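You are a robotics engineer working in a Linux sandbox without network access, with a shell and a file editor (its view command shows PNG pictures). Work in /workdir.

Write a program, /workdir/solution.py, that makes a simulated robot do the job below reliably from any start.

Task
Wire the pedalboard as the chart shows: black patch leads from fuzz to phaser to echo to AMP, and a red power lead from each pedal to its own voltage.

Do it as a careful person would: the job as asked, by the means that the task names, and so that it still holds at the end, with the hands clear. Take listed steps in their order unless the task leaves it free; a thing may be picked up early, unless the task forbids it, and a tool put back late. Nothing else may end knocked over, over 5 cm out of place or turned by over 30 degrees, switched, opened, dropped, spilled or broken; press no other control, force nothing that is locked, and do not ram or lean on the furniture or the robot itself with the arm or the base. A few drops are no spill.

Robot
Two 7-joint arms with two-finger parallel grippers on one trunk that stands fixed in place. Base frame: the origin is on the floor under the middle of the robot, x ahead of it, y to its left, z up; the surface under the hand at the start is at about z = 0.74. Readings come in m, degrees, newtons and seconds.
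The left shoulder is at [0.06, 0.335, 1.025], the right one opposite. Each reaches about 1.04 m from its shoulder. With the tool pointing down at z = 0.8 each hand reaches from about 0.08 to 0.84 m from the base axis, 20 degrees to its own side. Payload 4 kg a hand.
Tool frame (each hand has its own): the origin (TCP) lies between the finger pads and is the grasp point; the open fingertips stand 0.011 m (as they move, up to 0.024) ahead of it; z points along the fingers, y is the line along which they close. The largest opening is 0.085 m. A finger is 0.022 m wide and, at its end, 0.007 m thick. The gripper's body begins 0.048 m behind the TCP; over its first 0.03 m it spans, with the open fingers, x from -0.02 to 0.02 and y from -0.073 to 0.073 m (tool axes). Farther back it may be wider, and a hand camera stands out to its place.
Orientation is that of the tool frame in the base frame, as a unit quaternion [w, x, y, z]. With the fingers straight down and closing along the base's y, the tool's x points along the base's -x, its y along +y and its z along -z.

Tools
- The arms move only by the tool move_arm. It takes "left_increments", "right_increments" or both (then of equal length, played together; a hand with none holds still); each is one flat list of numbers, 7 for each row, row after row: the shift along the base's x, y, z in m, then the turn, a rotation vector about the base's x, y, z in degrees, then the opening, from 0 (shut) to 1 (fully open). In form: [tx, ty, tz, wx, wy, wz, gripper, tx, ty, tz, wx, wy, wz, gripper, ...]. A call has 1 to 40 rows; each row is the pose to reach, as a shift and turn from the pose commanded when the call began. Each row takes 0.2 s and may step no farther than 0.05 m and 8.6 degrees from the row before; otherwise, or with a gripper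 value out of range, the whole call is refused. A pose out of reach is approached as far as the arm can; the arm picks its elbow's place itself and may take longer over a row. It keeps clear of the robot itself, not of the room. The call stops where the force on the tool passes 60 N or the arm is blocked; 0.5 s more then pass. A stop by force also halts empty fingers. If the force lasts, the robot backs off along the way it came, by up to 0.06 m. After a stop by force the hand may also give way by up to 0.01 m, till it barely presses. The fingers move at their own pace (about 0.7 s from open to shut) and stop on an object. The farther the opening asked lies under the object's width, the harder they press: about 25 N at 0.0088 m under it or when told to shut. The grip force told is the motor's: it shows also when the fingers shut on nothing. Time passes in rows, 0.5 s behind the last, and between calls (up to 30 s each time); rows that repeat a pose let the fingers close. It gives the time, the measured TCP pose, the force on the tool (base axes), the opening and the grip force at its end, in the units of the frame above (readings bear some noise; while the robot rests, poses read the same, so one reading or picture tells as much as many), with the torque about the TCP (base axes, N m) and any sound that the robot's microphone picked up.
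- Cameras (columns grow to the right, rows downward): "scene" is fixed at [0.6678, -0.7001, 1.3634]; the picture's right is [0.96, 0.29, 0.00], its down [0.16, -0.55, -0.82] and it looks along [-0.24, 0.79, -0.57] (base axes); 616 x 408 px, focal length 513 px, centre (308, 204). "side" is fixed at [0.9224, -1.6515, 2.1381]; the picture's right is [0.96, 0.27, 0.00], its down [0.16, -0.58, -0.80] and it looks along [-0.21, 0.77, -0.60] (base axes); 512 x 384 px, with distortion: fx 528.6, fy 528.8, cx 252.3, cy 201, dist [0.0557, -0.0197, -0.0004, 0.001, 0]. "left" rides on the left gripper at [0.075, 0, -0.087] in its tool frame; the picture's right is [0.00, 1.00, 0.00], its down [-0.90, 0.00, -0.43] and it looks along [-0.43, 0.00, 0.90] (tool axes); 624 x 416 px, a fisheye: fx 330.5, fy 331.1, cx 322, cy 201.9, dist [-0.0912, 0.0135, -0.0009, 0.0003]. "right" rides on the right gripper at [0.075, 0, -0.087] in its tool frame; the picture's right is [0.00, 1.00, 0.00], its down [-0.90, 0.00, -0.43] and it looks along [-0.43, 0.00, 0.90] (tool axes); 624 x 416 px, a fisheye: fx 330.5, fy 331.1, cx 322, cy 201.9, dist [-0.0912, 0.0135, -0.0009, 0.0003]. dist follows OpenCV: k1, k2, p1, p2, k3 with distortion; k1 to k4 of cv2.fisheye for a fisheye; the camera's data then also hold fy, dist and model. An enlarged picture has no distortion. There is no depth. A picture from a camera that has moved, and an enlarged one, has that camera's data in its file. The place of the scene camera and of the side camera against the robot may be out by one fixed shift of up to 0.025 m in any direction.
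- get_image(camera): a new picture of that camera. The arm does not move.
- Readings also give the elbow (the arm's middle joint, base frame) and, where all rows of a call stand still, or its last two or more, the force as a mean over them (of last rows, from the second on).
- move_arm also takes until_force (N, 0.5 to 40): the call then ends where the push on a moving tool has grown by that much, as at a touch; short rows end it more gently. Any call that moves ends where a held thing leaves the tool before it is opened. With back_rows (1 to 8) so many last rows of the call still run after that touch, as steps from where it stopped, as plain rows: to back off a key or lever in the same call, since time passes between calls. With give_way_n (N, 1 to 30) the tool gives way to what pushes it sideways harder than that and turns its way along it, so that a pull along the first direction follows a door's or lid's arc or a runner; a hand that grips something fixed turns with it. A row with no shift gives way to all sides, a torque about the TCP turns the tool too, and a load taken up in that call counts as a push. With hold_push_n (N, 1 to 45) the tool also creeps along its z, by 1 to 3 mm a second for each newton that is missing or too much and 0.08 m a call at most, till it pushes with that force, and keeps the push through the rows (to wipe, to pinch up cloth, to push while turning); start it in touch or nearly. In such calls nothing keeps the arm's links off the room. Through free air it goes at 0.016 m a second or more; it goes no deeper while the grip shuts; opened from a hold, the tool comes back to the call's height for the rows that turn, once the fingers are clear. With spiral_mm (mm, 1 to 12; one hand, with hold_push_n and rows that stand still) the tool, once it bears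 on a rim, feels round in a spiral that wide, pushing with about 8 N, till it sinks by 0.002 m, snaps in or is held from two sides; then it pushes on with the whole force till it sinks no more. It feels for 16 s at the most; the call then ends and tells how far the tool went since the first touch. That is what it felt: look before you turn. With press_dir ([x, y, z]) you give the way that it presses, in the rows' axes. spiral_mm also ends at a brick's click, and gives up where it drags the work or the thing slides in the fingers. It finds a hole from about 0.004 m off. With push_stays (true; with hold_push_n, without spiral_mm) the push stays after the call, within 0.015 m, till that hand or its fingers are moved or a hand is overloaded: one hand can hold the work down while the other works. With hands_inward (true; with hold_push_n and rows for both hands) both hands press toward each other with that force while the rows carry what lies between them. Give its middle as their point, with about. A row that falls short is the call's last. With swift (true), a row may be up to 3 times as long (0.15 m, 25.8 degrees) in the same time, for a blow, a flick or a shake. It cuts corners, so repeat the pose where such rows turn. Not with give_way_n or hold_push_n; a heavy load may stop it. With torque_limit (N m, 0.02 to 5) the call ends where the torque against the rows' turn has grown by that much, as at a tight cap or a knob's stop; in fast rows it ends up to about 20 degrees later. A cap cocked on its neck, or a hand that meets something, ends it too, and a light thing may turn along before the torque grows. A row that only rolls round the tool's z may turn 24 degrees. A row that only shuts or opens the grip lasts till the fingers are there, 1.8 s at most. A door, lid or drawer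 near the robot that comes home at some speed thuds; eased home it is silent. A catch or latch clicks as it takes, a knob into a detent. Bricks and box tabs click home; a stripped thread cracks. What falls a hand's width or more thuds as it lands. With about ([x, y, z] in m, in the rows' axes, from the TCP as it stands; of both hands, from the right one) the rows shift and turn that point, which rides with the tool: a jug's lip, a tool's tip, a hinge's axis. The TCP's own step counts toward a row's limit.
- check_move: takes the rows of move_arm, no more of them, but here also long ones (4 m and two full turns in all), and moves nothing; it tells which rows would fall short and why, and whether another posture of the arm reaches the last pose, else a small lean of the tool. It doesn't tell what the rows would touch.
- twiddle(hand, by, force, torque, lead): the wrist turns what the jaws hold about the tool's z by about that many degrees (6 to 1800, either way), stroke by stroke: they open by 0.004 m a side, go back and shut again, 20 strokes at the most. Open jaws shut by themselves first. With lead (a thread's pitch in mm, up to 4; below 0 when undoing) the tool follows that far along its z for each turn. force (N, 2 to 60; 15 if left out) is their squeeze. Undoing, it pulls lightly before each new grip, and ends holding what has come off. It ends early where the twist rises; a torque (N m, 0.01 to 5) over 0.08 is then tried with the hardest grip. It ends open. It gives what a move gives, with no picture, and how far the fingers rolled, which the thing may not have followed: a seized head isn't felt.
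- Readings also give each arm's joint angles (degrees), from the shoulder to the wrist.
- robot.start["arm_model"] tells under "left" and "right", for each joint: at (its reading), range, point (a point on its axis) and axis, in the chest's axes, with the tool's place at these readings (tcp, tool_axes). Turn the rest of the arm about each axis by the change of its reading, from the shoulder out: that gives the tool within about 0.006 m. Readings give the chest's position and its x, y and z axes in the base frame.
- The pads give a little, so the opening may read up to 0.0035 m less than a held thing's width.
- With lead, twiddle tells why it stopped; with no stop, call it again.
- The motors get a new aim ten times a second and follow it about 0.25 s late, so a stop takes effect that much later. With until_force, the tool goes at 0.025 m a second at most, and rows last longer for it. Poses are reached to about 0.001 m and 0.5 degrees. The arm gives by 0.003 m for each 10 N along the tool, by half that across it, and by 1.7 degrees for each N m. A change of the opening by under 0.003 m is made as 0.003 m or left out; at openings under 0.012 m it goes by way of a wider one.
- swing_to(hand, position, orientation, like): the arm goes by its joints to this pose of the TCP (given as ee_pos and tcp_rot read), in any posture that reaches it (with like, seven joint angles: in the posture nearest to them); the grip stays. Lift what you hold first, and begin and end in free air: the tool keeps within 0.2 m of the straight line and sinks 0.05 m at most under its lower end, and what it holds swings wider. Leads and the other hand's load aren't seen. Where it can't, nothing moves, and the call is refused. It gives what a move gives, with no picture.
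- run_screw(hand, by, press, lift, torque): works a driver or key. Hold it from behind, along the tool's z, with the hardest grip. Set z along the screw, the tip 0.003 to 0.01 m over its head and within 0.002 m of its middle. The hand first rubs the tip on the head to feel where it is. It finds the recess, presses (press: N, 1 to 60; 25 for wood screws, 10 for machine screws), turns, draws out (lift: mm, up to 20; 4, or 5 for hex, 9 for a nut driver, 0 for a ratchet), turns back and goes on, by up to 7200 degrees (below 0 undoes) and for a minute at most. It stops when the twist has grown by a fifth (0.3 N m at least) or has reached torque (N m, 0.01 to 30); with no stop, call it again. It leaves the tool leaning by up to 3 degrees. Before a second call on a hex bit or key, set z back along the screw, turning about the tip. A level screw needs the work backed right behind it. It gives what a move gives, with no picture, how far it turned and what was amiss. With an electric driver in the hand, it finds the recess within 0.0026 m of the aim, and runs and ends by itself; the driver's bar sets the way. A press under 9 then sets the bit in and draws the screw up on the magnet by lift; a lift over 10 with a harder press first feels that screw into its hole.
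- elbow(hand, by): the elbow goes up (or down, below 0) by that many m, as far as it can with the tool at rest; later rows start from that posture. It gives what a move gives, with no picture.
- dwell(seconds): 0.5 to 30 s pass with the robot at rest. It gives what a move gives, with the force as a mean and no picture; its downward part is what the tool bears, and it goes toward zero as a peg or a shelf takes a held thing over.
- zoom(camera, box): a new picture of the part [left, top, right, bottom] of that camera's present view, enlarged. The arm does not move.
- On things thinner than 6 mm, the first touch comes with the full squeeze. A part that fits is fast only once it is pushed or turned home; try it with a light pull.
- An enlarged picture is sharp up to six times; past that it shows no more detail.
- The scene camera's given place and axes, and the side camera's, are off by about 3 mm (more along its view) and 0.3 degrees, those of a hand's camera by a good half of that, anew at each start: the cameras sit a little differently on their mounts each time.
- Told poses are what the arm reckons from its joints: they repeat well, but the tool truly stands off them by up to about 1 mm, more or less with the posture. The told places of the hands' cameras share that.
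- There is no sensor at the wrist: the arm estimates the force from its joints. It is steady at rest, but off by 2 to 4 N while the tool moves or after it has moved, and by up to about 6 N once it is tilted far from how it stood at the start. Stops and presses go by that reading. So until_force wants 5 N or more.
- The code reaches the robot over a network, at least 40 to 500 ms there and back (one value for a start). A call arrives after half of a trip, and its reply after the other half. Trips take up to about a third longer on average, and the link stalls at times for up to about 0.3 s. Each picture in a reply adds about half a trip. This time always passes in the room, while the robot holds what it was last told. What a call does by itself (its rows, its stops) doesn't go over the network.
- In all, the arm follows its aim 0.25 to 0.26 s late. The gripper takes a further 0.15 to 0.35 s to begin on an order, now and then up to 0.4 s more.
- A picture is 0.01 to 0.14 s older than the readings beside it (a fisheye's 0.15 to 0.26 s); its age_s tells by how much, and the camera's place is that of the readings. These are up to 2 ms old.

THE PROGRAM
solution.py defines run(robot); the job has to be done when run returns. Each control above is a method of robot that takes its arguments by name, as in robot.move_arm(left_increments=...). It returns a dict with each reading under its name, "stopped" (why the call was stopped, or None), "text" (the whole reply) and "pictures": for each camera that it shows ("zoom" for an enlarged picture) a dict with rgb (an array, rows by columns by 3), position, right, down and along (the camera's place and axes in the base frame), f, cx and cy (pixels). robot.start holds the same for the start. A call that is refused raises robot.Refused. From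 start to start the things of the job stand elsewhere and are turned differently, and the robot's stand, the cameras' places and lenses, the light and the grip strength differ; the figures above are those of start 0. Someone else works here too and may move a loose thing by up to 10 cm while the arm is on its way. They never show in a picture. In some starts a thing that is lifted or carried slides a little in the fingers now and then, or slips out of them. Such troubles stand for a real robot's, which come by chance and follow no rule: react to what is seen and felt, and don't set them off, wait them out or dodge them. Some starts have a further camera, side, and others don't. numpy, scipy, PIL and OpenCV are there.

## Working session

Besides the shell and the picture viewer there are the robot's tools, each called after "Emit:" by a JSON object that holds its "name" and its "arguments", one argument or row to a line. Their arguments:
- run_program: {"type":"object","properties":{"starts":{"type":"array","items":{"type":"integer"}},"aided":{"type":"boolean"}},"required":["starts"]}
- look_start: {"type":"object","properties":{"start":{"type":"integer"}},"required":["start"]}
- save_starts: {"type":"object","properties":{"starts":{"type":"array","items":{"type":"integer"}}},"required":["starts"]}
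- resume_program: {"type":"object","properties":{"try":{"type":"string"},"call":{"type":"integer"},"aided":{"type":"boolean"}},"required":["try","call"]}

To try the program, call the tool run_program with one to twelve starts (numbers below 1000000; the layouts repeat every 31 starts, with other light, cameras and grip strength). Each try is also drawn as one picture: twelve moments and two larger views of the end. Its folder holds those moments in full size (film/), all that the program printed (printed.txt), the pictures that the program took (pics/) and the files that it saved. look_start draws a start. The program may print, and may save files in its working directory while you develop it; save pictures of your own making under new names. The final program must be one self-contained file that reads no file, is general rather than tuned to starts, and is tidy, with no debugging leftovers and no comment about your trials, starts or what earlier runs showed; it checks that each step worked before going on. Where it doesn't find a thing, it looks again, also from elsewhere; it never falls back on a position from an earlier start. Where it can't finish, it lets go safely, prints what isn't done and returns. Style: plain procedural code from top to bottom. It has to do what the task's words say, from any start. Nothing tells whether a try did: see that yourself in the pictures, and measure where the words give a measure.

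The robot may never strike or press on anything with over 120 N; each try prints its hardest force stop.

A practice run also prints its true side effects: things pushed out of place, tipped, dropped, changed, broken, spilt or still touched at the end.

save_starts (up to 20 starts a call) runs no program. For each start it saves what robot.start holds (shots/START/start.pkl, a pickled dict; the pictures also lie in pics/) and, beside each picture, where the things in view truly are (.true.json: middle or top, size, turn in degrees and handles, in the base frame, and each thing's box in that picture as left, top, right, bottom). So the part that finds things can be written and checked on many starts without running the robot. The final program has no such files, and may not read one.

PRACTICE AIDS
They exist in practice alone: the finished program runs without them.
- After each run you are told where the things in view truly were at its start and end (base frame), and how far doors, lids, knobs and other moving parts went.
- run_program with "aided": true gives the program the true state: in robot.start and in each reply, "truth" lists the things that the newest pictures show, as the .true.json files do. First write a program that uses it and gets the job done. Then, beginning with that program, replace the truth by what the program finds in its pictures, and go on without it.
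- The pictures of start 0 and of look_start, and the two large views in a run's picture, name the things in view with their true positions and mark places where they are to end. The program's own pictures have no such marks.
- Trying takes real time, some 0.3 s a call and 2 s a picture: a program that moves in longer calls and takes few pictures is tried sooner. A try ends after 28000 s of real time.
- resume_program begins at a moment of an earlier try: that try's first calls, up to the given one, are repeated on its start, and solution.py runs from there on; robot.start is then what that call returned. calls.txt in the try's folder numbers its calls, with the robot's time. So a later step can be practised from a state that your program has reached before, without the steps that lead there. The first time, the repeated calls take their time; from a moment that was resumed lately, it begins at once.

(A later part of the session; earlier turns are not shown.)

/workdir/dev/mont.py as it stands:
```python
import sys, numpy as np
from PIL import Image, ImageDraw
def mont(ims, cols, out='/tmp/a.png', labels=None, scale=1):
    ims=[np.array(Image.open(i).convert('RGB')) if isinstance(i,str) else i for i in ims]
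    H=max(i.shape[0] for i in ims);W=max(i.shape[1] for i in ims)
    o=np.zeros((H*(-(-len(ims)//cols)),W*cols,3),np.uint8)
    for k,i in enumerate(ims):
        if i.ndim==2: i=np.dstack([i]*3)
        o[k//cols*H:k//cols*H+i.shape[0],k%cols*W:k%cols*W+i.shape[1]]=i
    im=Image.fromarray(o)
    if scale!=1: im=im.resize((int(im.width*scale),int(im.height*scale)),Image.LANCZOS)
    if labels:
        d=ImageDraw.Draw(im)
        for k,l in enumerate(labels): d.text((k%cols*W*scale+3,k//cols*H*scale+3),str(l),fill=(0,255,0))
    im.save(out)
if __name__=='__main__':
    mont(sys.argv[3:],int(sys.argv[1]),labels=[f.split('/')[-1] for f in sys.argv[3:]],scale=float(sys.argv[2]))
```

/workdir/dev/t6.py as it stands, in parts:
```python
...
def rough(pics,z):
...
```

View /tmp/a.png

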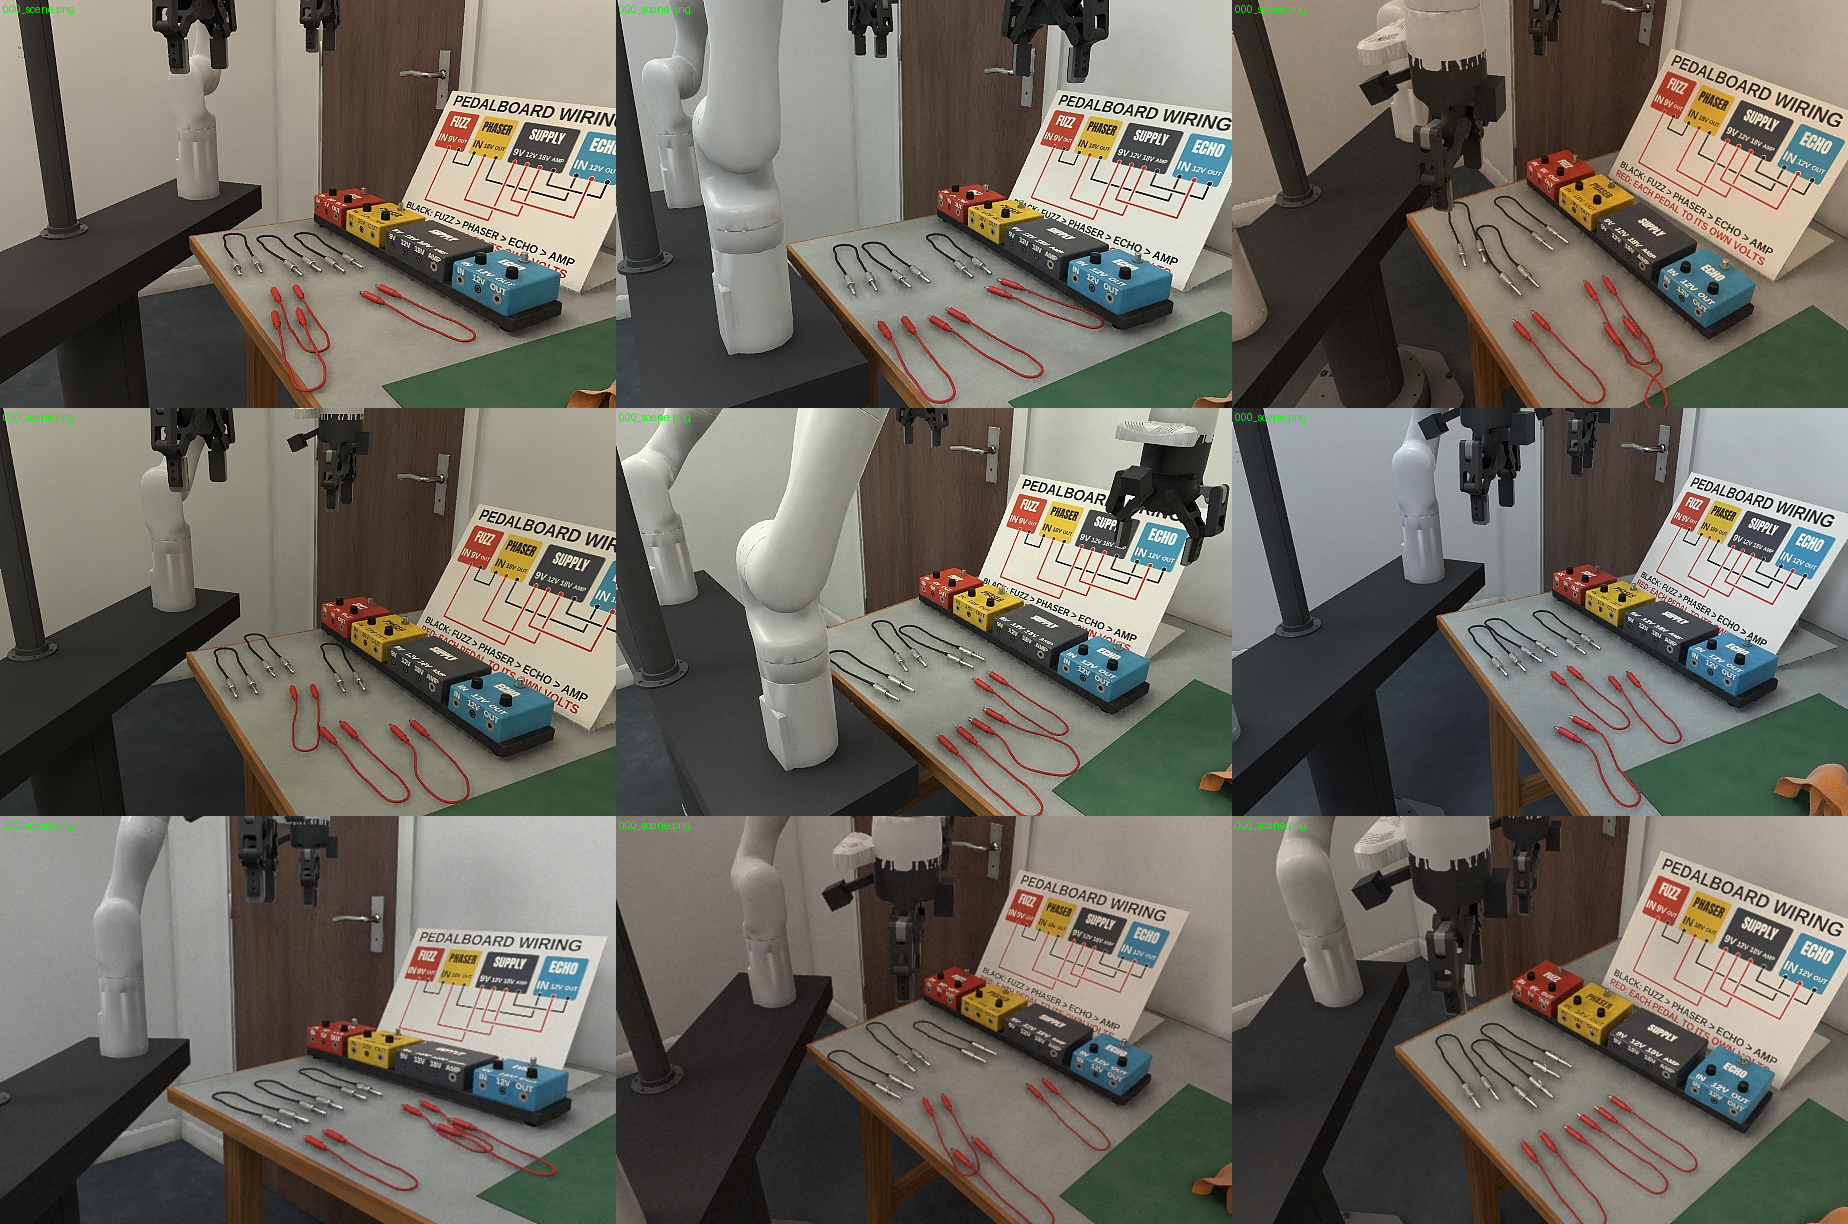

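```bash
cd /workdir; python3 -c "
import pickle,json
s=pickle.load(open('shots/0/start.pkl','rb'))
print(s.keys())
print(json.dumps(s['arm_model'],default=str))
s=pickle.load(open('shots/7/start.pkl','rb'))
print(json.dumps(s['arm_model']['right'],default=str)); print(s['text'])
"; ls runs/00[5-9]*/ runs/009_start0/film; cat runs/009_start0/printed.txt | cut -c1-200 | head -60
```

```text
dict_keys(['stopped', 'text', 'clock', 'left_ee_pos', 'left_tcp_rot', 'left_force', 'left_wrist_torque', 'left_finger_gap', 'left_grasp_force', 'left_joint angles', 'left_elbow', 'right_ee_pos', 'right_tcp_rot', 'right_force', 'right_wrist_torque', 'right_finger_gap', 'right_grasp_force', 'right_joint angles', 'right_elbow', 'chest position', 'chest axes', 'pictures', 'arm_model'])
{"left": {"at": [0.81, 17.66, -33.98, 84.69, 9.89, 80.66, 144.89], "range": [[-175.0, 175.0], [-126.0, 126.0], [-175.0, 175.0], [2.0, 145.0], [-175.0, 175.0], [-117.0, 117.0], [-175.0, 175.0]], "point": [[0.06, 0.33, -0.1284], [0.0601, 0.3354, 0.0], [0.124, 0.3408, 0.2005], [0.1843, 0.3347, 0.402], [0.3491, 0.2111, 0.3692], [0.4344, 0.1508, 0.352], [0.4343, 0.1506, 0.1846]], "axis": [[0.0, 0.0, -1.0], [0.0141, 0.9999, 0.0], [0.3034, -0.0043, 0.9529], [0.5442, 0.8217, -0.1696], [0.8069, -0.5679, -0.1624], [0.5755, 0.8178, -0.0002], [-0.0001, -0.0001, -1.0]], "slides": [false, false, false, false, false, false, false], "tcp": [0.4343, 0.1506, 0.0425], "tool_axes": [[-1.0, 0.0005, 0.0001], [0.0005, 1.0, -0.0001], [-0.0001, -0.0001, -1.0]]}, "right": {"at": [-16.84, 29.75, -52.37, 81.84, 23.52, 79.85, 144.13], "range": [[-175.0, 175.0], [-126.0, 126.0], [-175.0, 175.0], [2.0, 145.0], [-175.0, 175.0], [-117.0, 117.0], [-175.0, 175.0]], "point": [[0.06, -0.33, -0.1284], [0.0584, -0.3351, 0.0], [0.1565, -0.3715, 0.1826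], [0.2534, -0.3968, 0.3678], [0.4164, -0.2713, 0.3335], [0.5007, -0.21, 0.3148], [0.5005, -0.2098, 0.1473]], "axis": [[0.0, 0.0, 1.0], [0.2898, 0.9571, 0.0], [-0.475, 0.1438, -0.8682], [-0.4811, 0.7836, 0.393], [-0.7968, -0.5778, 0.1767], [-0.5871, 0.8096, 0.0002], [0.0004, 0.0001, 1.0]], "slides": [false, false, false, false, false, false, false], "tcp": [0.5004, -0.2099, 0.0053], "tool_axes": [[-1.0, -0.0013, 0.0004], [-0.0013, 1.0, -0.0001], [-0.0004, -0.0001, -1.0]]}}
{"at": [-0.09, 16.57, -35.26, 77.15, 9.47, 89.19, 145.83], "range": [[-175.0, 175.0], [-126.0, 126.0], [-175.0, 175.0], [2.0, 145.0], [-175.0, 175.0], [-117.0, 117.0], [-175.0, 175.0]], "point": [[0.06, -0.33, -0.1284], [0.06, -0.3354, 0.0], [0.12, -0.3418, 0.2016], [0.1765, -0.3367, 0.4043], [0.3454, -0.2145, 0.4025], [0.4329, -0.1548, 0.401], [0.4328, -0.1546, 0.2336]], "axis": [[0.0, 0.0, 1.0], [0.0015, 1.0, 0.0], [-0.2852, 0.0004, -0.9585], [-0.5521, 0.8173, 0.1647], [-0.8273, -0.5616, 0.0138], [-0.5617, 0.8274, 0.0001], [-0.0002, -0.0003, 1.0]], "slides": [false, false, false, false, false, false, false], "tcp": [0.4329, -0.1546, 0.0915], "tool_axes": [[-1.0, 0.0, -0.0002], [0.0, 1.0, 0.0003], [0.0002, 0.0003, -1.0]]}
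clock: 0.0
left_ee_pos: [0.498, 0.2177, 1.0339]
left_tcp_rot: [0.0, 0.0, 1.0, 0.0]
left_force: [0.0, 0.0, 0.0]
left_wrist_torque: [0.0, 0.0, 0.0]
left_finger_gap: 0.0851
left_grasp_force: 0.1
left_joint angles: [-11.7, 25.4, -39.9, 82.4, 16.3, 78.0, 151.1]
left_elbow: [0.2321, 0.3718, 1.407]
right_ee_pos: [0.4329, -0.1545, 1.1163]
right_tcp_rot: [0.0, 0.0, 1.0, 0.0]
right_force: [0.0, 0.0, 0.0]
right_wrist_torque: [0.0, 0.0, 0.0]
right_finger_gap: 0.0851
right_grasp_force: 0.0
right_joint angles: [-0.1, 16.6, -35.3, 77.1, 9.5, 89.2, 145.8]
right_elbow: [0.176, -0.3369, 1.429]
chest position: [0.0001, 0.0001, 1.0248]
chest axes: [[1.0, 0.0, 0.0], [0.0, 1.0, 0.0], [0.0, 0.0, 1.0]]
runs/005_start0/:
calls.txt
film
film.png
log.pkl
pics
printed.txt
solution.py

runs/006_start0/:
calls.txt
film
film.png
log.pkl
pics
printed.txt
solution.py

runs/007_start0/:
calls.txt
film
film.png
log.pkl
pics
printed.txt
solution.py

runs/008_start0/:
calls.txt
film
film.png
log.pkl
pics
printed.txt
solution.py

runs/009_start0/:
calls.txt
film
film.png
log.pkl
pics
printed.txt
solution.py

runs/009_start0/film:
00_0s.png
01_23s.png
02_29s.png
03_40s.png
04_52s.png
05_59s.png
06_66s.png
07_69s.png
08_80s.png
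09_88s.png
10_93s.png
11_98s.png
go right [ 0.6881 -0.1661  0.826 ] -> [0.6883, -0.1665, 0.8252] F [0.4, -2.3, -0.6] gap 0.0128 24.7 [0.2, 0.18, -0.05] [] 58.9
go right [ 0.7145 -0.1374  0.8055] -> [0.7143, -0.1374, 0.8053] F [-0.8, -1.8, -0.7] gap 0.0128 25.3 [0.29, 0.0, -0.08] [] 60.3
jack 12 0.90540284 -0.002 0.0
[ 0.75443226 -0.09125781  0.786     ]
go right [ 0.7205 -0.128   0.8055] -> [0.7209, -0.1284, 0.806] F [-0.9, -2.2, -0.7] gap 0.0128 24.8 [0.21, -0.03, -0.14] [] 61.5
go right [ 0.7273 -0.1207  0.8055] -> [0.7275, -0.1193, 0.8056] F [-3.2, -1.4, -0.2] gap 0.0128 25.1 [0.45, -0.15, 0.13] [] 62.8
      depth 0.0061 push 3.2
go right [ 0.7341 -0.1133  0.8055] -> [0.7325, -0.1141, 0.8056] F [-7.0, -2.1, 0.4] gap 0.0128 24.7 [0.15, -0.11, 0.0] [] 64.2
      depth 0.0133 push 6.3
go right [ 0.7388 -0.1082  0.8055] -> [0.7371, -0.1092, 0.8055] F [-7.9, -3.4, 2.5] gap 0.0128 25.0 [0.12, -0.03, -0.15] [] 65.4
      depth 0.0201 push 7.9
go right [ 0.7415 -0.1052  0.8055] -> [0.7381, -0.1083, 0.8056] F [-12.6, -6.1, 1.9] gap 0.0128 24.9 [0.09, 0.04, 0.03] [] 66.4
      depth 0.0214 push 13.0
go right [ 0.7443 -0.1023  0.8055] -> [0.7409, -0.1054, 0.8052] F [-11.5, -4.4, 2.3] gap 0.0128 25.2 [0.02, 0.13, -0.04] [] 67.3
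      depth 0.0254 push 11.0
go right [ 0.747  -0.0993  0.8055] -> [0.7434, -0.1024, 0.8054] F [-11.9, -4.9, 2.5] gap 0.0128 24.8 [0.03, 0.1, -0.05] [] 68.3
      depth 0.0293 push 11.7
go right [ 0.7497 -0.0964  0.8055] -> [0.7455, -0.1002, 0.8053] F [-13.3, -5.7, 1.9] gap 0.0128 24.6 [0.09, 0.07, -0.06] ['heard: snap'] 69.3
      depth 0.0324 push 13.2
go right [ 0.7455 -0.1002  0.8053] -> [0.7453, -0.1002, 0.8051] F [-2.9, -0.3, -0.2] gap 0.0128 25.2 [-0.07, 0.1, -0.12] [] 70.5
go right [ 0.7455 -0.1002  0.8053] -> [0.7458, -0.1002, 0.8051] F [-0.7, 0.2, -0.4] gap 0.0236 0.1 [-0.11, -0.08, -0.04] [] 72.5
go right [ 0.7421 -0.1039  0.8853] -> [0.7411, -0.1045, 0.8852] F [1.2, -1.5, -1.8] gap 0.0236 0.1 [0.31, 0.27, -0.09] [] 74.2
go right [ 0.551 -0.085  0.88 ] -> [0.5515, -0.0851, 0.8801] F [1.1, -1.7, -0.2] gap 0.0265 0.1 [0.41, 0.19, -0.21] [] 77.3
go right [ 0.551 -0.085  0.8  ] -> [0.5514, -0.0848, 0.7993] F [0.7, -0.5, -1.0] gap 0.0265 0.0 [-0.04, 0.2, 0.04] [] 78.5
go right [ 0.551  -0.085   0.7655] -> [0.5513, -0.0851, 0.7652] F [-0.3, -0.3, -2.2] gap 0.0265 0.0 [0.15, 0.08, -0.07] [] 80.2
go right [ 0.551  -0.085   0.7655] -> [0.5513, -0.0852, 0.7652] F [-0.1, -0.5, -2.2] gap 0.0108 25.2 [0.18, 0.1, -0.06] [] 82.2
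go right [ 0.551 -0.085  0.86 ] -> [0.551, -0.0854, 0.8601] F [-0.9, -2.6, -0.3] gap 0.0108 25.4 [0.44, -0.01, -0.03] [] 83.7
go right [ 0.6631 -0.143   0.826 ] -> [0.6635, -0.1428, 0.8261] F [-1.8, -2.4, -0.9] gap 0.0108 24.2 [0.38, -0.12, -0.23] [] 86.6
go right [ 0.7034 -0.0993  0.806 ] -> [0.7033, -0.0997, 0.8056] F [-0.6, -1.5, 0.6] gap 0.0108 24.4 [0.22, -0.07, -0.21] [] 88.2
jack 11 0.47321197 -0.0014 -0.0012000000000000001
[ 0.73073944 -0.06761995  0.786     ]
go right [ 0.7107 -0.0893  0.806 ] -> [0.7108, -0.0887, 0.8054] F [-0.7, -1.5, 1.0] gap 0.0108 24.7 [0.33, -0.12, -0.12] [] 89.4
go right [ 0.7162 -0.0834  0.806 ] -> [0.7139, -0.0839, 0.8056] F [-5.6, -5.6, 0.2] gap 0.0108 24.7 [0.44, -0.05, 0.08] [] 90.5
      depth 0.0011 push 7.9
go right [ 0.7182 -0.0812  0.806 ] -> [0.7152, -0.0822, 0.8056] F [-8.1, -8.2, 1.8] gap 0.0108 24.8 [0.62, 0.04, 0.03] [] 91.3
      depth 0.0032 push 11.5
go right [ 0.7202 -0.079   0.806 ] -> [0.7161, -0.0816, 0.8057] F [-11.5, -9.8, 2.3] gap 0.0108 24.7 [0.5, 0.24, 0.09] [] 92.1
      depth 0.0043 push 15.0
go right [ 0.7223 -0.0768  0.806 ] -> [0.7187, -0.0788, 0.8057] F [-9.6, -8.4, 1.8] gap 0.0108 24.3 [0.56, 0.24, 0.0] ['heard: snap'] 92.9
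      depth 0.0081 push 12.7
go right [ 0.7187 -0.0788  0.8057] -> [0.7185, -0.0788, 0.8056] F [0.0, -3.8, -1.6] gap 0.0108 24.3 [0.58, 0.07, -0.09] [] 94.0
go right [ 0.7187 -0.0788  0.8057] -> [0.7185, -0.0788, 0.8056] F [0.6, -3.4, -1.5] gap 0.0236 0.0 [0.59, 0.05, -0.09] [] 95.8
go right [ 0.7153 -0.0825  0.8857] -> [0.715, -0.083, 0.8862] F [-1.2, -1.2, -0.9] gap 0.0236 0.0 [0.12, -0.15, -0.12] [] 97.5
```

```bash
cd /workdir; python3 dev/mont.py 4 0.75 runs/005_start0/film/*.png; cp /tmp/a.png /tmp/b.png;  python3 dev/mont.py 4 0.75 runs/009_start0/film/*.png; python3 -c "import mujoco" 
```

```text
(no output)
```

View /tmp/b.png

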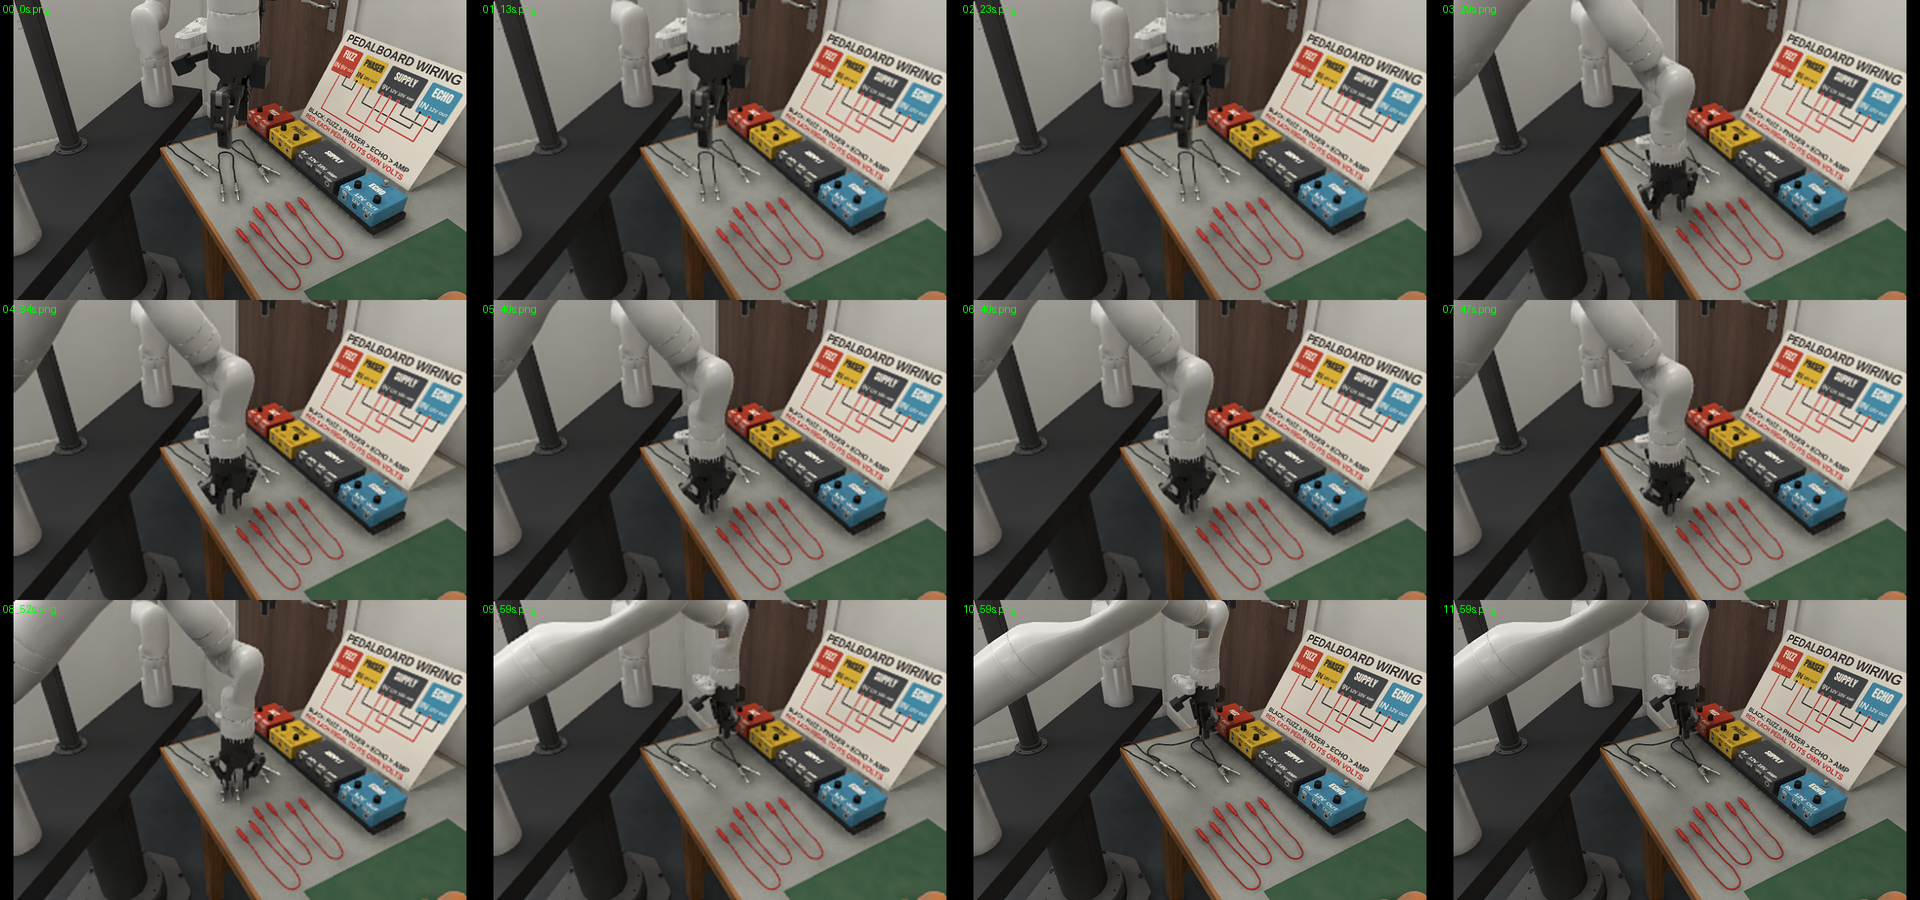

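View /tmp/a.png

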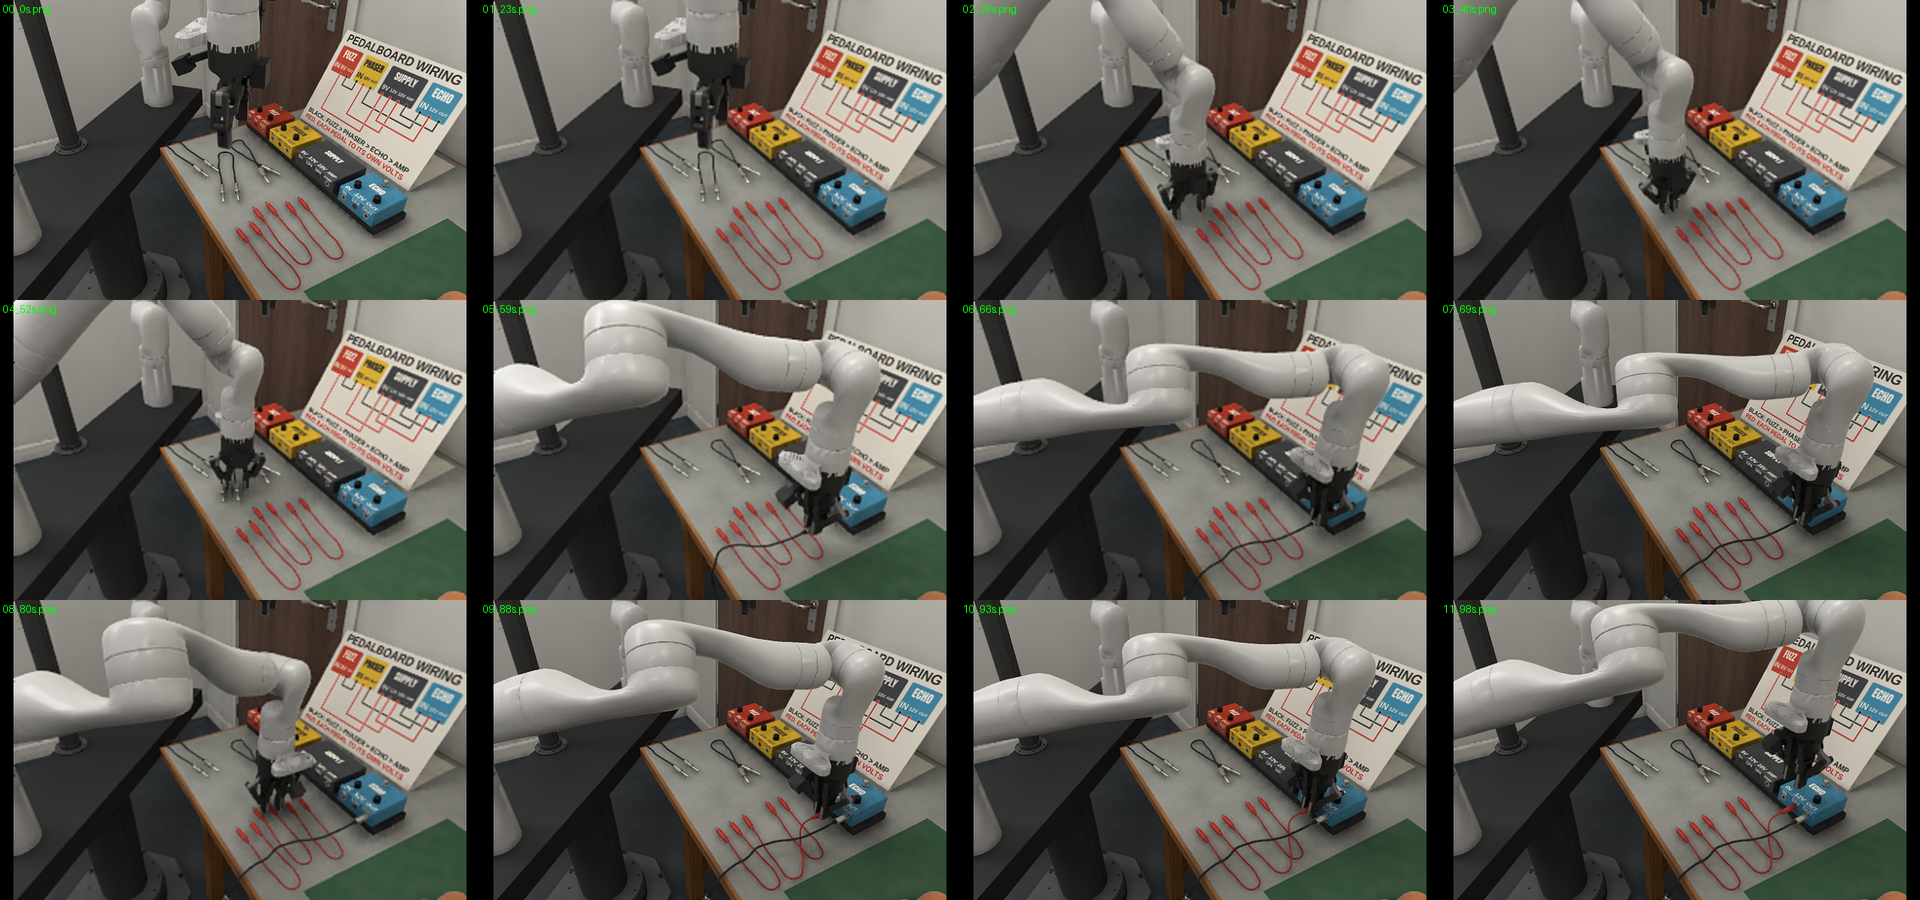

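```bash
cd /workdir; ls runs/00[5-9]*/pics; cat runs/008_start0/printed.txt | cut -c1-220 | head -40; python3 dev/mont.py 3 1 runs/005_start0/pics/*.png
```

```text
runs/005_start0/pics:
000_left.json
000_left.png
000_right.json
000_right.png
000_scene.json
000_scene.png
000_side.json
000_side.png
027_right.json
027_right.png
030_right.json
030_right.png
032_zoom.json
032_zoom.png
034_zoom.json
034_zoom.png
037_right.json
037_right.png
038_zoom.json
038_zoom.png
039_scene.json
039_scene.png

runs/006_start0/pics:
040_scene.json
040_scene.png
042_zoom.json
042_zoom.png
044_zoom.json
044_zoom.png
046_zoom.json
046_zoom.png
049_zoom.json
049_zoom.png
052_zoom.json
052_zoom.png
057_zoom.json
057_zoom.png
063_zoom.json
063_zoom.png
068_zoom.json
068_zoom.png

runs/007_start0/pics:
041_scene.json
041_scene.png
042_zoom.json
042_zoom.png
044_zoom.json
044_zoom.png
046_zoom.json
046_zoom.png
050_zoom.json
050_zoom.png
056_zoom.json
056_zoom.png
062_zoom.json
062_zoom.png

runs/008_start0/pics:
063_zoom.json
063_zoom.png
074_right.json
074_right.png
078_zoom.json
078_zoom.png
082_zoom.json
082_zoom.png
087_zoom.json
087_zoom.png
092_zoom.json
092_zoom.png

runs/009_start0/pics:
035_zoom.json
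035_zoom.png
039_zoom.json
039_zoom.png
040_scene.json
040_scene.png
050_zoom.json
050_zoom.png
051_scene.json
051_scene.png
055_right.json
055_right.png
056_scene.json
056_scene.png
059_right.json
059_right.png
064_zoom.json
064_zoom.png
068_zoom.json
068_zoom.png
069_scene.json
069_scene.png
075_zoom.json
075_zoom.png
076_scene.json
076_scene.png
080_right.json
080_right.png
081_scene.json
081_scene.png
go right [0.4558 0.1777 0.8055] -> [0.4527, 0.1751, 0.8054] F [-13.7, -12.2, 1.3] gap 0.0128 24.6 [-0.24, 0.12, 0.06] [] 79.8
go right [0.4509 0.1728 0.8055] -> [0.4525, 0.1749, 0.8052] F [-5.1, -2.1, -1.6] gap 0.0128 24.6 [-0.2, 0.05, 0.11] [] 81.6
go right [0.4495 0.1714 0.8055] -> [0.4524, 0.1748, 0.8051] F [-2.0, 2.1, -3.6] gap 0.0128 24.9 [-0.08, 0.07, 0.1] [] 82.7
go right [0.4481 0.17   0.8055] -> [0.4523, 0.1746, 0.8052] F [1.0, 6.4, -4.7] gap 0.0128 24.8 [-0.09, -0.01, 0.09] [] 83.9
go right [0.446  0.1679 0.8055] -> [0.4523, 0.1745, 0.8054] F [3.6, 9.6, -6.5] gap 0.0128 24.8 [-0.02, -0.01, 0.08] [] 85.3
go right [0.4438 0.1657 0.8055] -> [0.4508, 0.1727, 0.806] F [4.8, 10.7, -7.2] gap 0.0128 25.1 [0.27, 0.14, 0.21] [] 86.7
go right [0.4368 0.1587 0.8055] -> [0.4451, 0.1648, 0.8064] F [6.7, 8.2, -5.5] gap 0.0128 24.7 [0.31, -0.02, 0.2] [] 88.8
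go right [0.4226 0.1445 0.8055] -> [0.4344, 0.1476, 0.8063] F [10.9, 1.5, -6.1] gap 0.0131 24.7 [0.69, 0.04, 0.45] [] 92.0
    [([0.442, 0.154, 0.786], 172.0, 89)]
--- offset 0.002 0 0
go right [0.4269 0.1459 0.8055] -> [0.4343, 0.1475, 0.8062] F [4.0, -3.9, -4.2] gap 0.0137 24.5 [0.63, 0.2, 0.57] [] 93.1
go right [0.4396 0.1587 0.8055] -> [0.4347, 0.1476, 0.8061] F [0.3, -3.4, -1.7] gap 0.0131 24.9 [0.49, 0.14, 0.38] ["stopped in row 4 (right hand): the force on the tool changed by as much as was asked; the commanded pos
    [([0.442, 0.154, 0.786], 178.0, 89)]
go right [0.4226 0.1417 0.8055] -> [0.4317, 0.1431, 0.8063] F [13.2, 3.4, -5.1] gap 0.0137 25.2 [0.59, -0.02, 0.54] [] 96.2
--- offset 0 -0.003 0
go right [0.4254 0.1473 0.8025] -> [0.4319, 0.1434, 0.8061] F [5.9, -9.5, 2.7] gap 0.0137 24.6 [0.48, 0.06, 0.46] [] 97.2
go right [0.4382 0.1601 0.8025] -> [0.432, 0.1434, 0.8056] F [0.6, -3.3, -2.3] gap 0.0137 24.5 [0.5, 0.06, 0.44] ["stopped in row 4 (right hand): the force on the tool changed by as much as was asked; the commanded pose 
    [([0.439, 0.149, 0.786], 148.0, 90)]
go right [0.4212 0.1431 0.8025] -> [0.4315, 0.1434, 0.8055] F [12.7, 0.5, -0.8] gap 0.0137 24.7 [0.36, -0.23, 0.41] [] 100.0
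--- offset 0.004 0 0
go right [0.4283 0.1445 0.8055] -> [0.4318, 0.1433, 0.8055] F [5.1, -2.6, -2.1] gap 0.0137 24.7 [0.35, 0.06, 0.47] [] 101.0
go right [0.441  0.1572 0.8055] -> [0.432, 0.1433, 0.8056] F [1.0, -2.8, -0.9] gap 0.0137 25.1 [0.27, 0.14, 0.41] ["stopped in row 4 (right hand): the force on the tool changed by as much as was asked; the commanded pose
    [([0.439, 0.149, 0.786], 146.0, 90)]
go right [0.424  0.1403 0.8055] -> [0.4317, 0.1431, 0.8055] F [12.1, 5.1, -5.2] gap 0.0137 25.0 [0.45, 0.01, 0.36] [] 103.8
--- offset 0 0 6
go right [0.4242 0.1461 0.8007] -> [0.4304, 0.1421, 0.8045] F [7.1, -9.9, 5.5] gap 0.014 25.2 [0.21, -0.01, 0.53] [] 104.8
go right [0.4369 0.1588 0.8007] -> [0.4308, 0.142, 0.8048] F [1.6, -3.0, 0.4] gap 0.014 24.7 [0.32, 0.11, 0.45] ["stopped in row 3 (right hand): the force on the tool changed by as much as was asked; the commanded pose n
    [([0.439, 0.149, 0.786], 128.0, 91)]
go right [0.4199 0.1418 0.8007] -> [0.4303, 0.1421, 0.8046] F [14.3, 1.0, 2.3] gap 0.014 24.4 [0.28, -0.18, 0.53] [] 107.5
```

View /tmp/a.png

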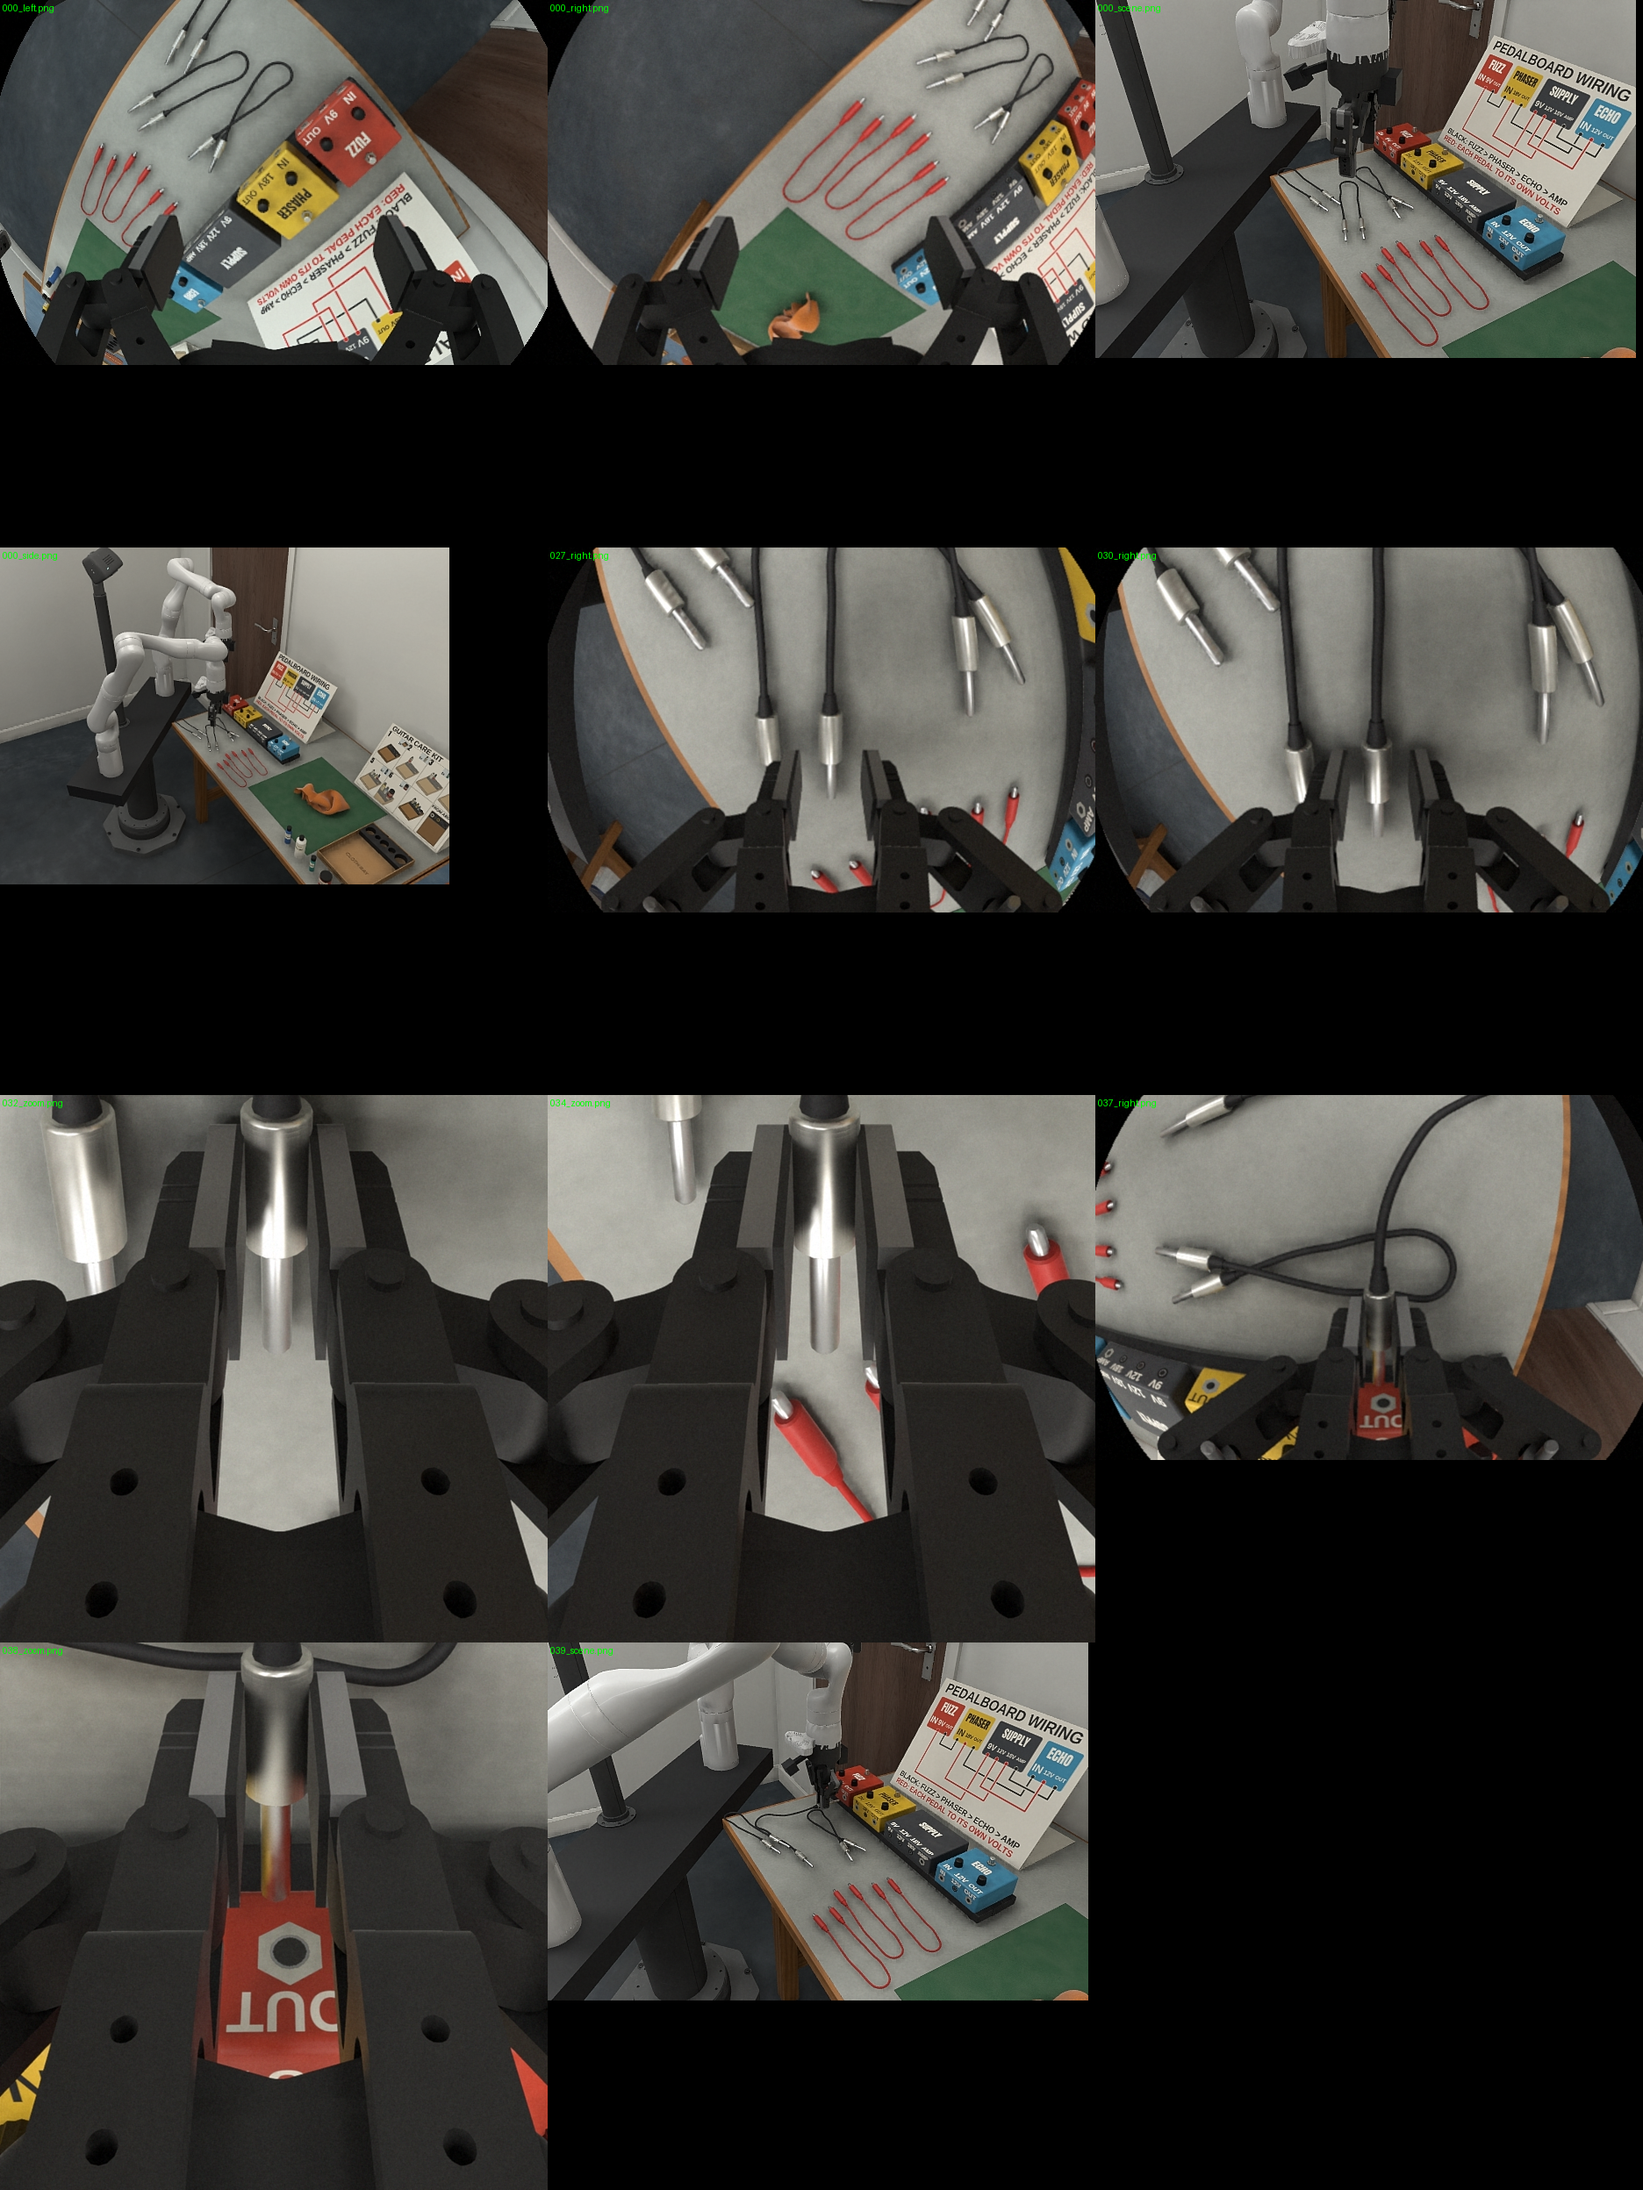

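```bash
cd /workdir; cat runs/009_start0/pics/039_zoom.json; echo; cat runs/009_start0/pics/055_right.json; echo; head -20 runs/009_start0/calls.txt | cut -c1-200; grep -h "stopped in" runs/008_start0/printed.txt | head -2 | cut -c100-600; python3 - <<'E'
import pickle,json,numpy as np,glob
R=pickle.load(open('dev/rough.pkl','rb'))
for i in range(31):
    b=R[i]; n=np.array([np.cos(np.radians(b[1])),np.sin(np.radians(b[1]))]);u=np.array([n[1],-n[0]]);O=np.array(b[2:4])
    T=json.load(open(glob.glob(f'shots/{i}/pics/*scene.true.json')[0]))['things']
    f=lambda nm:' '.join('%3d,%3d'%(1000*(np.array(t['centre'][:2])-O)@u,-1000*(np.array(t['centre'][:2])-O)@n) for t in T if t['name']==nm)
    if i%3==0: print(i,f('patch plug'),'|',f('power plug'))
E
```

```text
{"position": [0.6642, -0.1934, 0.8924], "right": [-0.7335, 0.6797, -0.0014], "down": [0.6127, 0.662, 0.4317], "along": [0.2943, 0.3157, -0.902], "f": 780.3, "cx": 311.8, "cy": -33.3, "age_s": 0.231}
{"position": [0.6907, -0.1604, 0.9721], "right": [-0.7349, 0.6783, -0.0051], "down": [0.6089, 0.6629, 0.4357], "along": [0.2988, 0.317, -0.9001], "f": 330.5, "cx": 322.0, "cy": 201.9, "fy": 331.1, "dist": [-0.0912, 0.0135, -0.0009, 0.0003], "model": "fisheye", "age_s": 0.249}
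1 2.2 s move_arm
2 12.8 s swing_to
3 23.4 s swing_to
4 26.0 s move_arm
5 28.6 s move_arm
6 29.4 s move_arm
7 30.8 s move_arm
8 33.2 s move_arm
9 34.0 s move_arm
10 35.4 s move_arm
11 37.5 s move_arm
12 38.3 s move_arm
13 39.7 s move_arm
14 42.0 s move_arm
15 42.8 s move_arm
16 44.2 s move_arm
17 46.5 s move_arm
18 47.5 s move_arm
19 48.8 s move_arm
20 50.2 s move_arm
49, 0.14, 0.38] ["stopped in row 4 (right hand): the force on the tool changed by as much as was asked; the commanded pose now lies on the row's line, as far along as the tool got"] 94.5
, 0.06, 0.44] ["stopped in row 4 (right hand): the force on the tool changed by as much as was asked; the commanded pose now lies on the row's line, as far along as the tool got"] 98.5
0  90,207  85,173 195,205 211,172 195, 80 189, 55 | 331,242 333,207 301,176 304,140
3 181,264 188,229 204,184 204,149 224, 75 229, 40 | 328,275 332,240 352,201 345,167
6 136,263 143,229 232,209 238,174 184,114 175, 80 | 405,252 396,218 323,203 317,169
9 178,219 176,183 175,124 175, 87 147, 73 144, 38 | 389,212 391,177 289,150 294,116
12 111,196 107,162 215,183 219,147 212, 96 220, 62 | 368,194 380,162 308,140 314,105
15 156,251 163,216 150,171 151,136 135, 95 133, 60 | 241,264 241,230 334,193 348,162
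18 106,260 101,223 219,190 208,157 152, 82 145, 47 | 291,257 298,223 362,184 355,150
21 230,274 229,239 222,196 224,160 216, 97 219, 63 | 320,276 322,242 412,106 415, 70
24 171,271 167,236 130,190 136,155 203, 74 201, 38 | 371,290 376,248 249,245 265,213
27  79,250  77,216 189,223 183,189 177,133 185, 99 | 326,269 325,234 310,196 314,162
30 152,229 160,195  75,159  84,124 196, 96 186, 62 | 260,250 271,216 258,179 259,145
```

```bash
cd /workdir; python3 - <<'E'
import pickle,json,numpy as np,glob
R=pickle.load(open('dev/rough.pkl','rb'))
for i in range(31):
    b=R[i]; n=np.array([np.cos(np.radians(b[1])),np.sin(np.radians(b[1]))]);u=np.array([n[1],-n[0]]);O=np.array(b[2:4])
    T=json.load(open(glob.glob(f'shots/{i}/pics/*scene.true.json')[0]))['things']
    P=np.array([t['centre'][:2] for t in T if 'plug' in t['name']])
    dr=np.linalg.norm(P-[.06,-.335],axis=1);dl=np.linalg.norm(P-[.06,.335],axis=1);k=np.argsort(dr)[:4]
    if dr.min()<.36: print(i,b[1],np.round(O,2),[(P[j].tolist(),round(float(dr[j]),2),round(float(dl[j]),2)) for j in k])
E
python3 dev/mont.py 3 1 $(for i in 3 4 10 16 18 27; do ls shots/$i/pics/*scene.png; done)
```

```text
3 0 [ 0.49 -0.08] [([0.211, -0.411], 0.17, 0.76), ([0.222, -0.264], 0.18, 0.62), ([0.246, -0.415], 0.2, 0.77), ([0.257, -0.271], 0.21, 0.64)]
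4 0 [ 0.48 -0.09] [([0.227, -0.228], 0.2, 0.59), ([0.272, -0.377], 0.22, 0.74), ([0.262, -0.234], 0.23, 0.6), ([0.236, -0.484], 0.23, 0.84)]
8 -3 [ 0.48 -0.09] [([0.22, -0.302], 0.16, 0.66), ([0.254, -0.298], 0.2, 0.66), ([0.217, -0.461], 0.2, 0.81), ([0.252, -0.463], 0.23, 0.82)]
10 0 [ 0.44 -0.05] [([0.215, -0.372], 0.16, 0.72), ([0.218, -0.251], 0.18, 0.61), ([0.249, -0.364], 0.19, 0.72), ([0.252, -0.259], 0.21, 0.62)]
16 0 [ 0.53 -0.03] [([0.284, -0.37], 0.23, 0.74), ([0.279, -0.234], 0.24, 0.61), ([0.319, -0.368], 0.26, 0.75), ([0.314, -0.229], 0.28, 0.62)]
18 0 [ 0.53 -0.03] [([0.269, -0.325], 0.21, 0.69), ([0.303, -0.332], 0.24, 0.71), ([0.266, -0.14], 0.28, 0.52), ([0.336, -0.253], 0.29, 0.65)]
23 0 [ 0.49 -0.11] [([0.232, -0.264], 0.19, 0.62), ([0.267, -0.267], 0.22, 0.64), ([0.239, -0.462], 0.22, 0.82), ([0.3, -0.264], 0.25, 0.65)]
27 0 [ 0.49 -0.1 ] [([0.217, -0.424], 0.18, 0.78), ([0.263, -0.287], 0.21, 0.65), ([0.252, -0.423], 0.21, 0.78), ([0.236, -0.177], 0.24, 0.54)]
```

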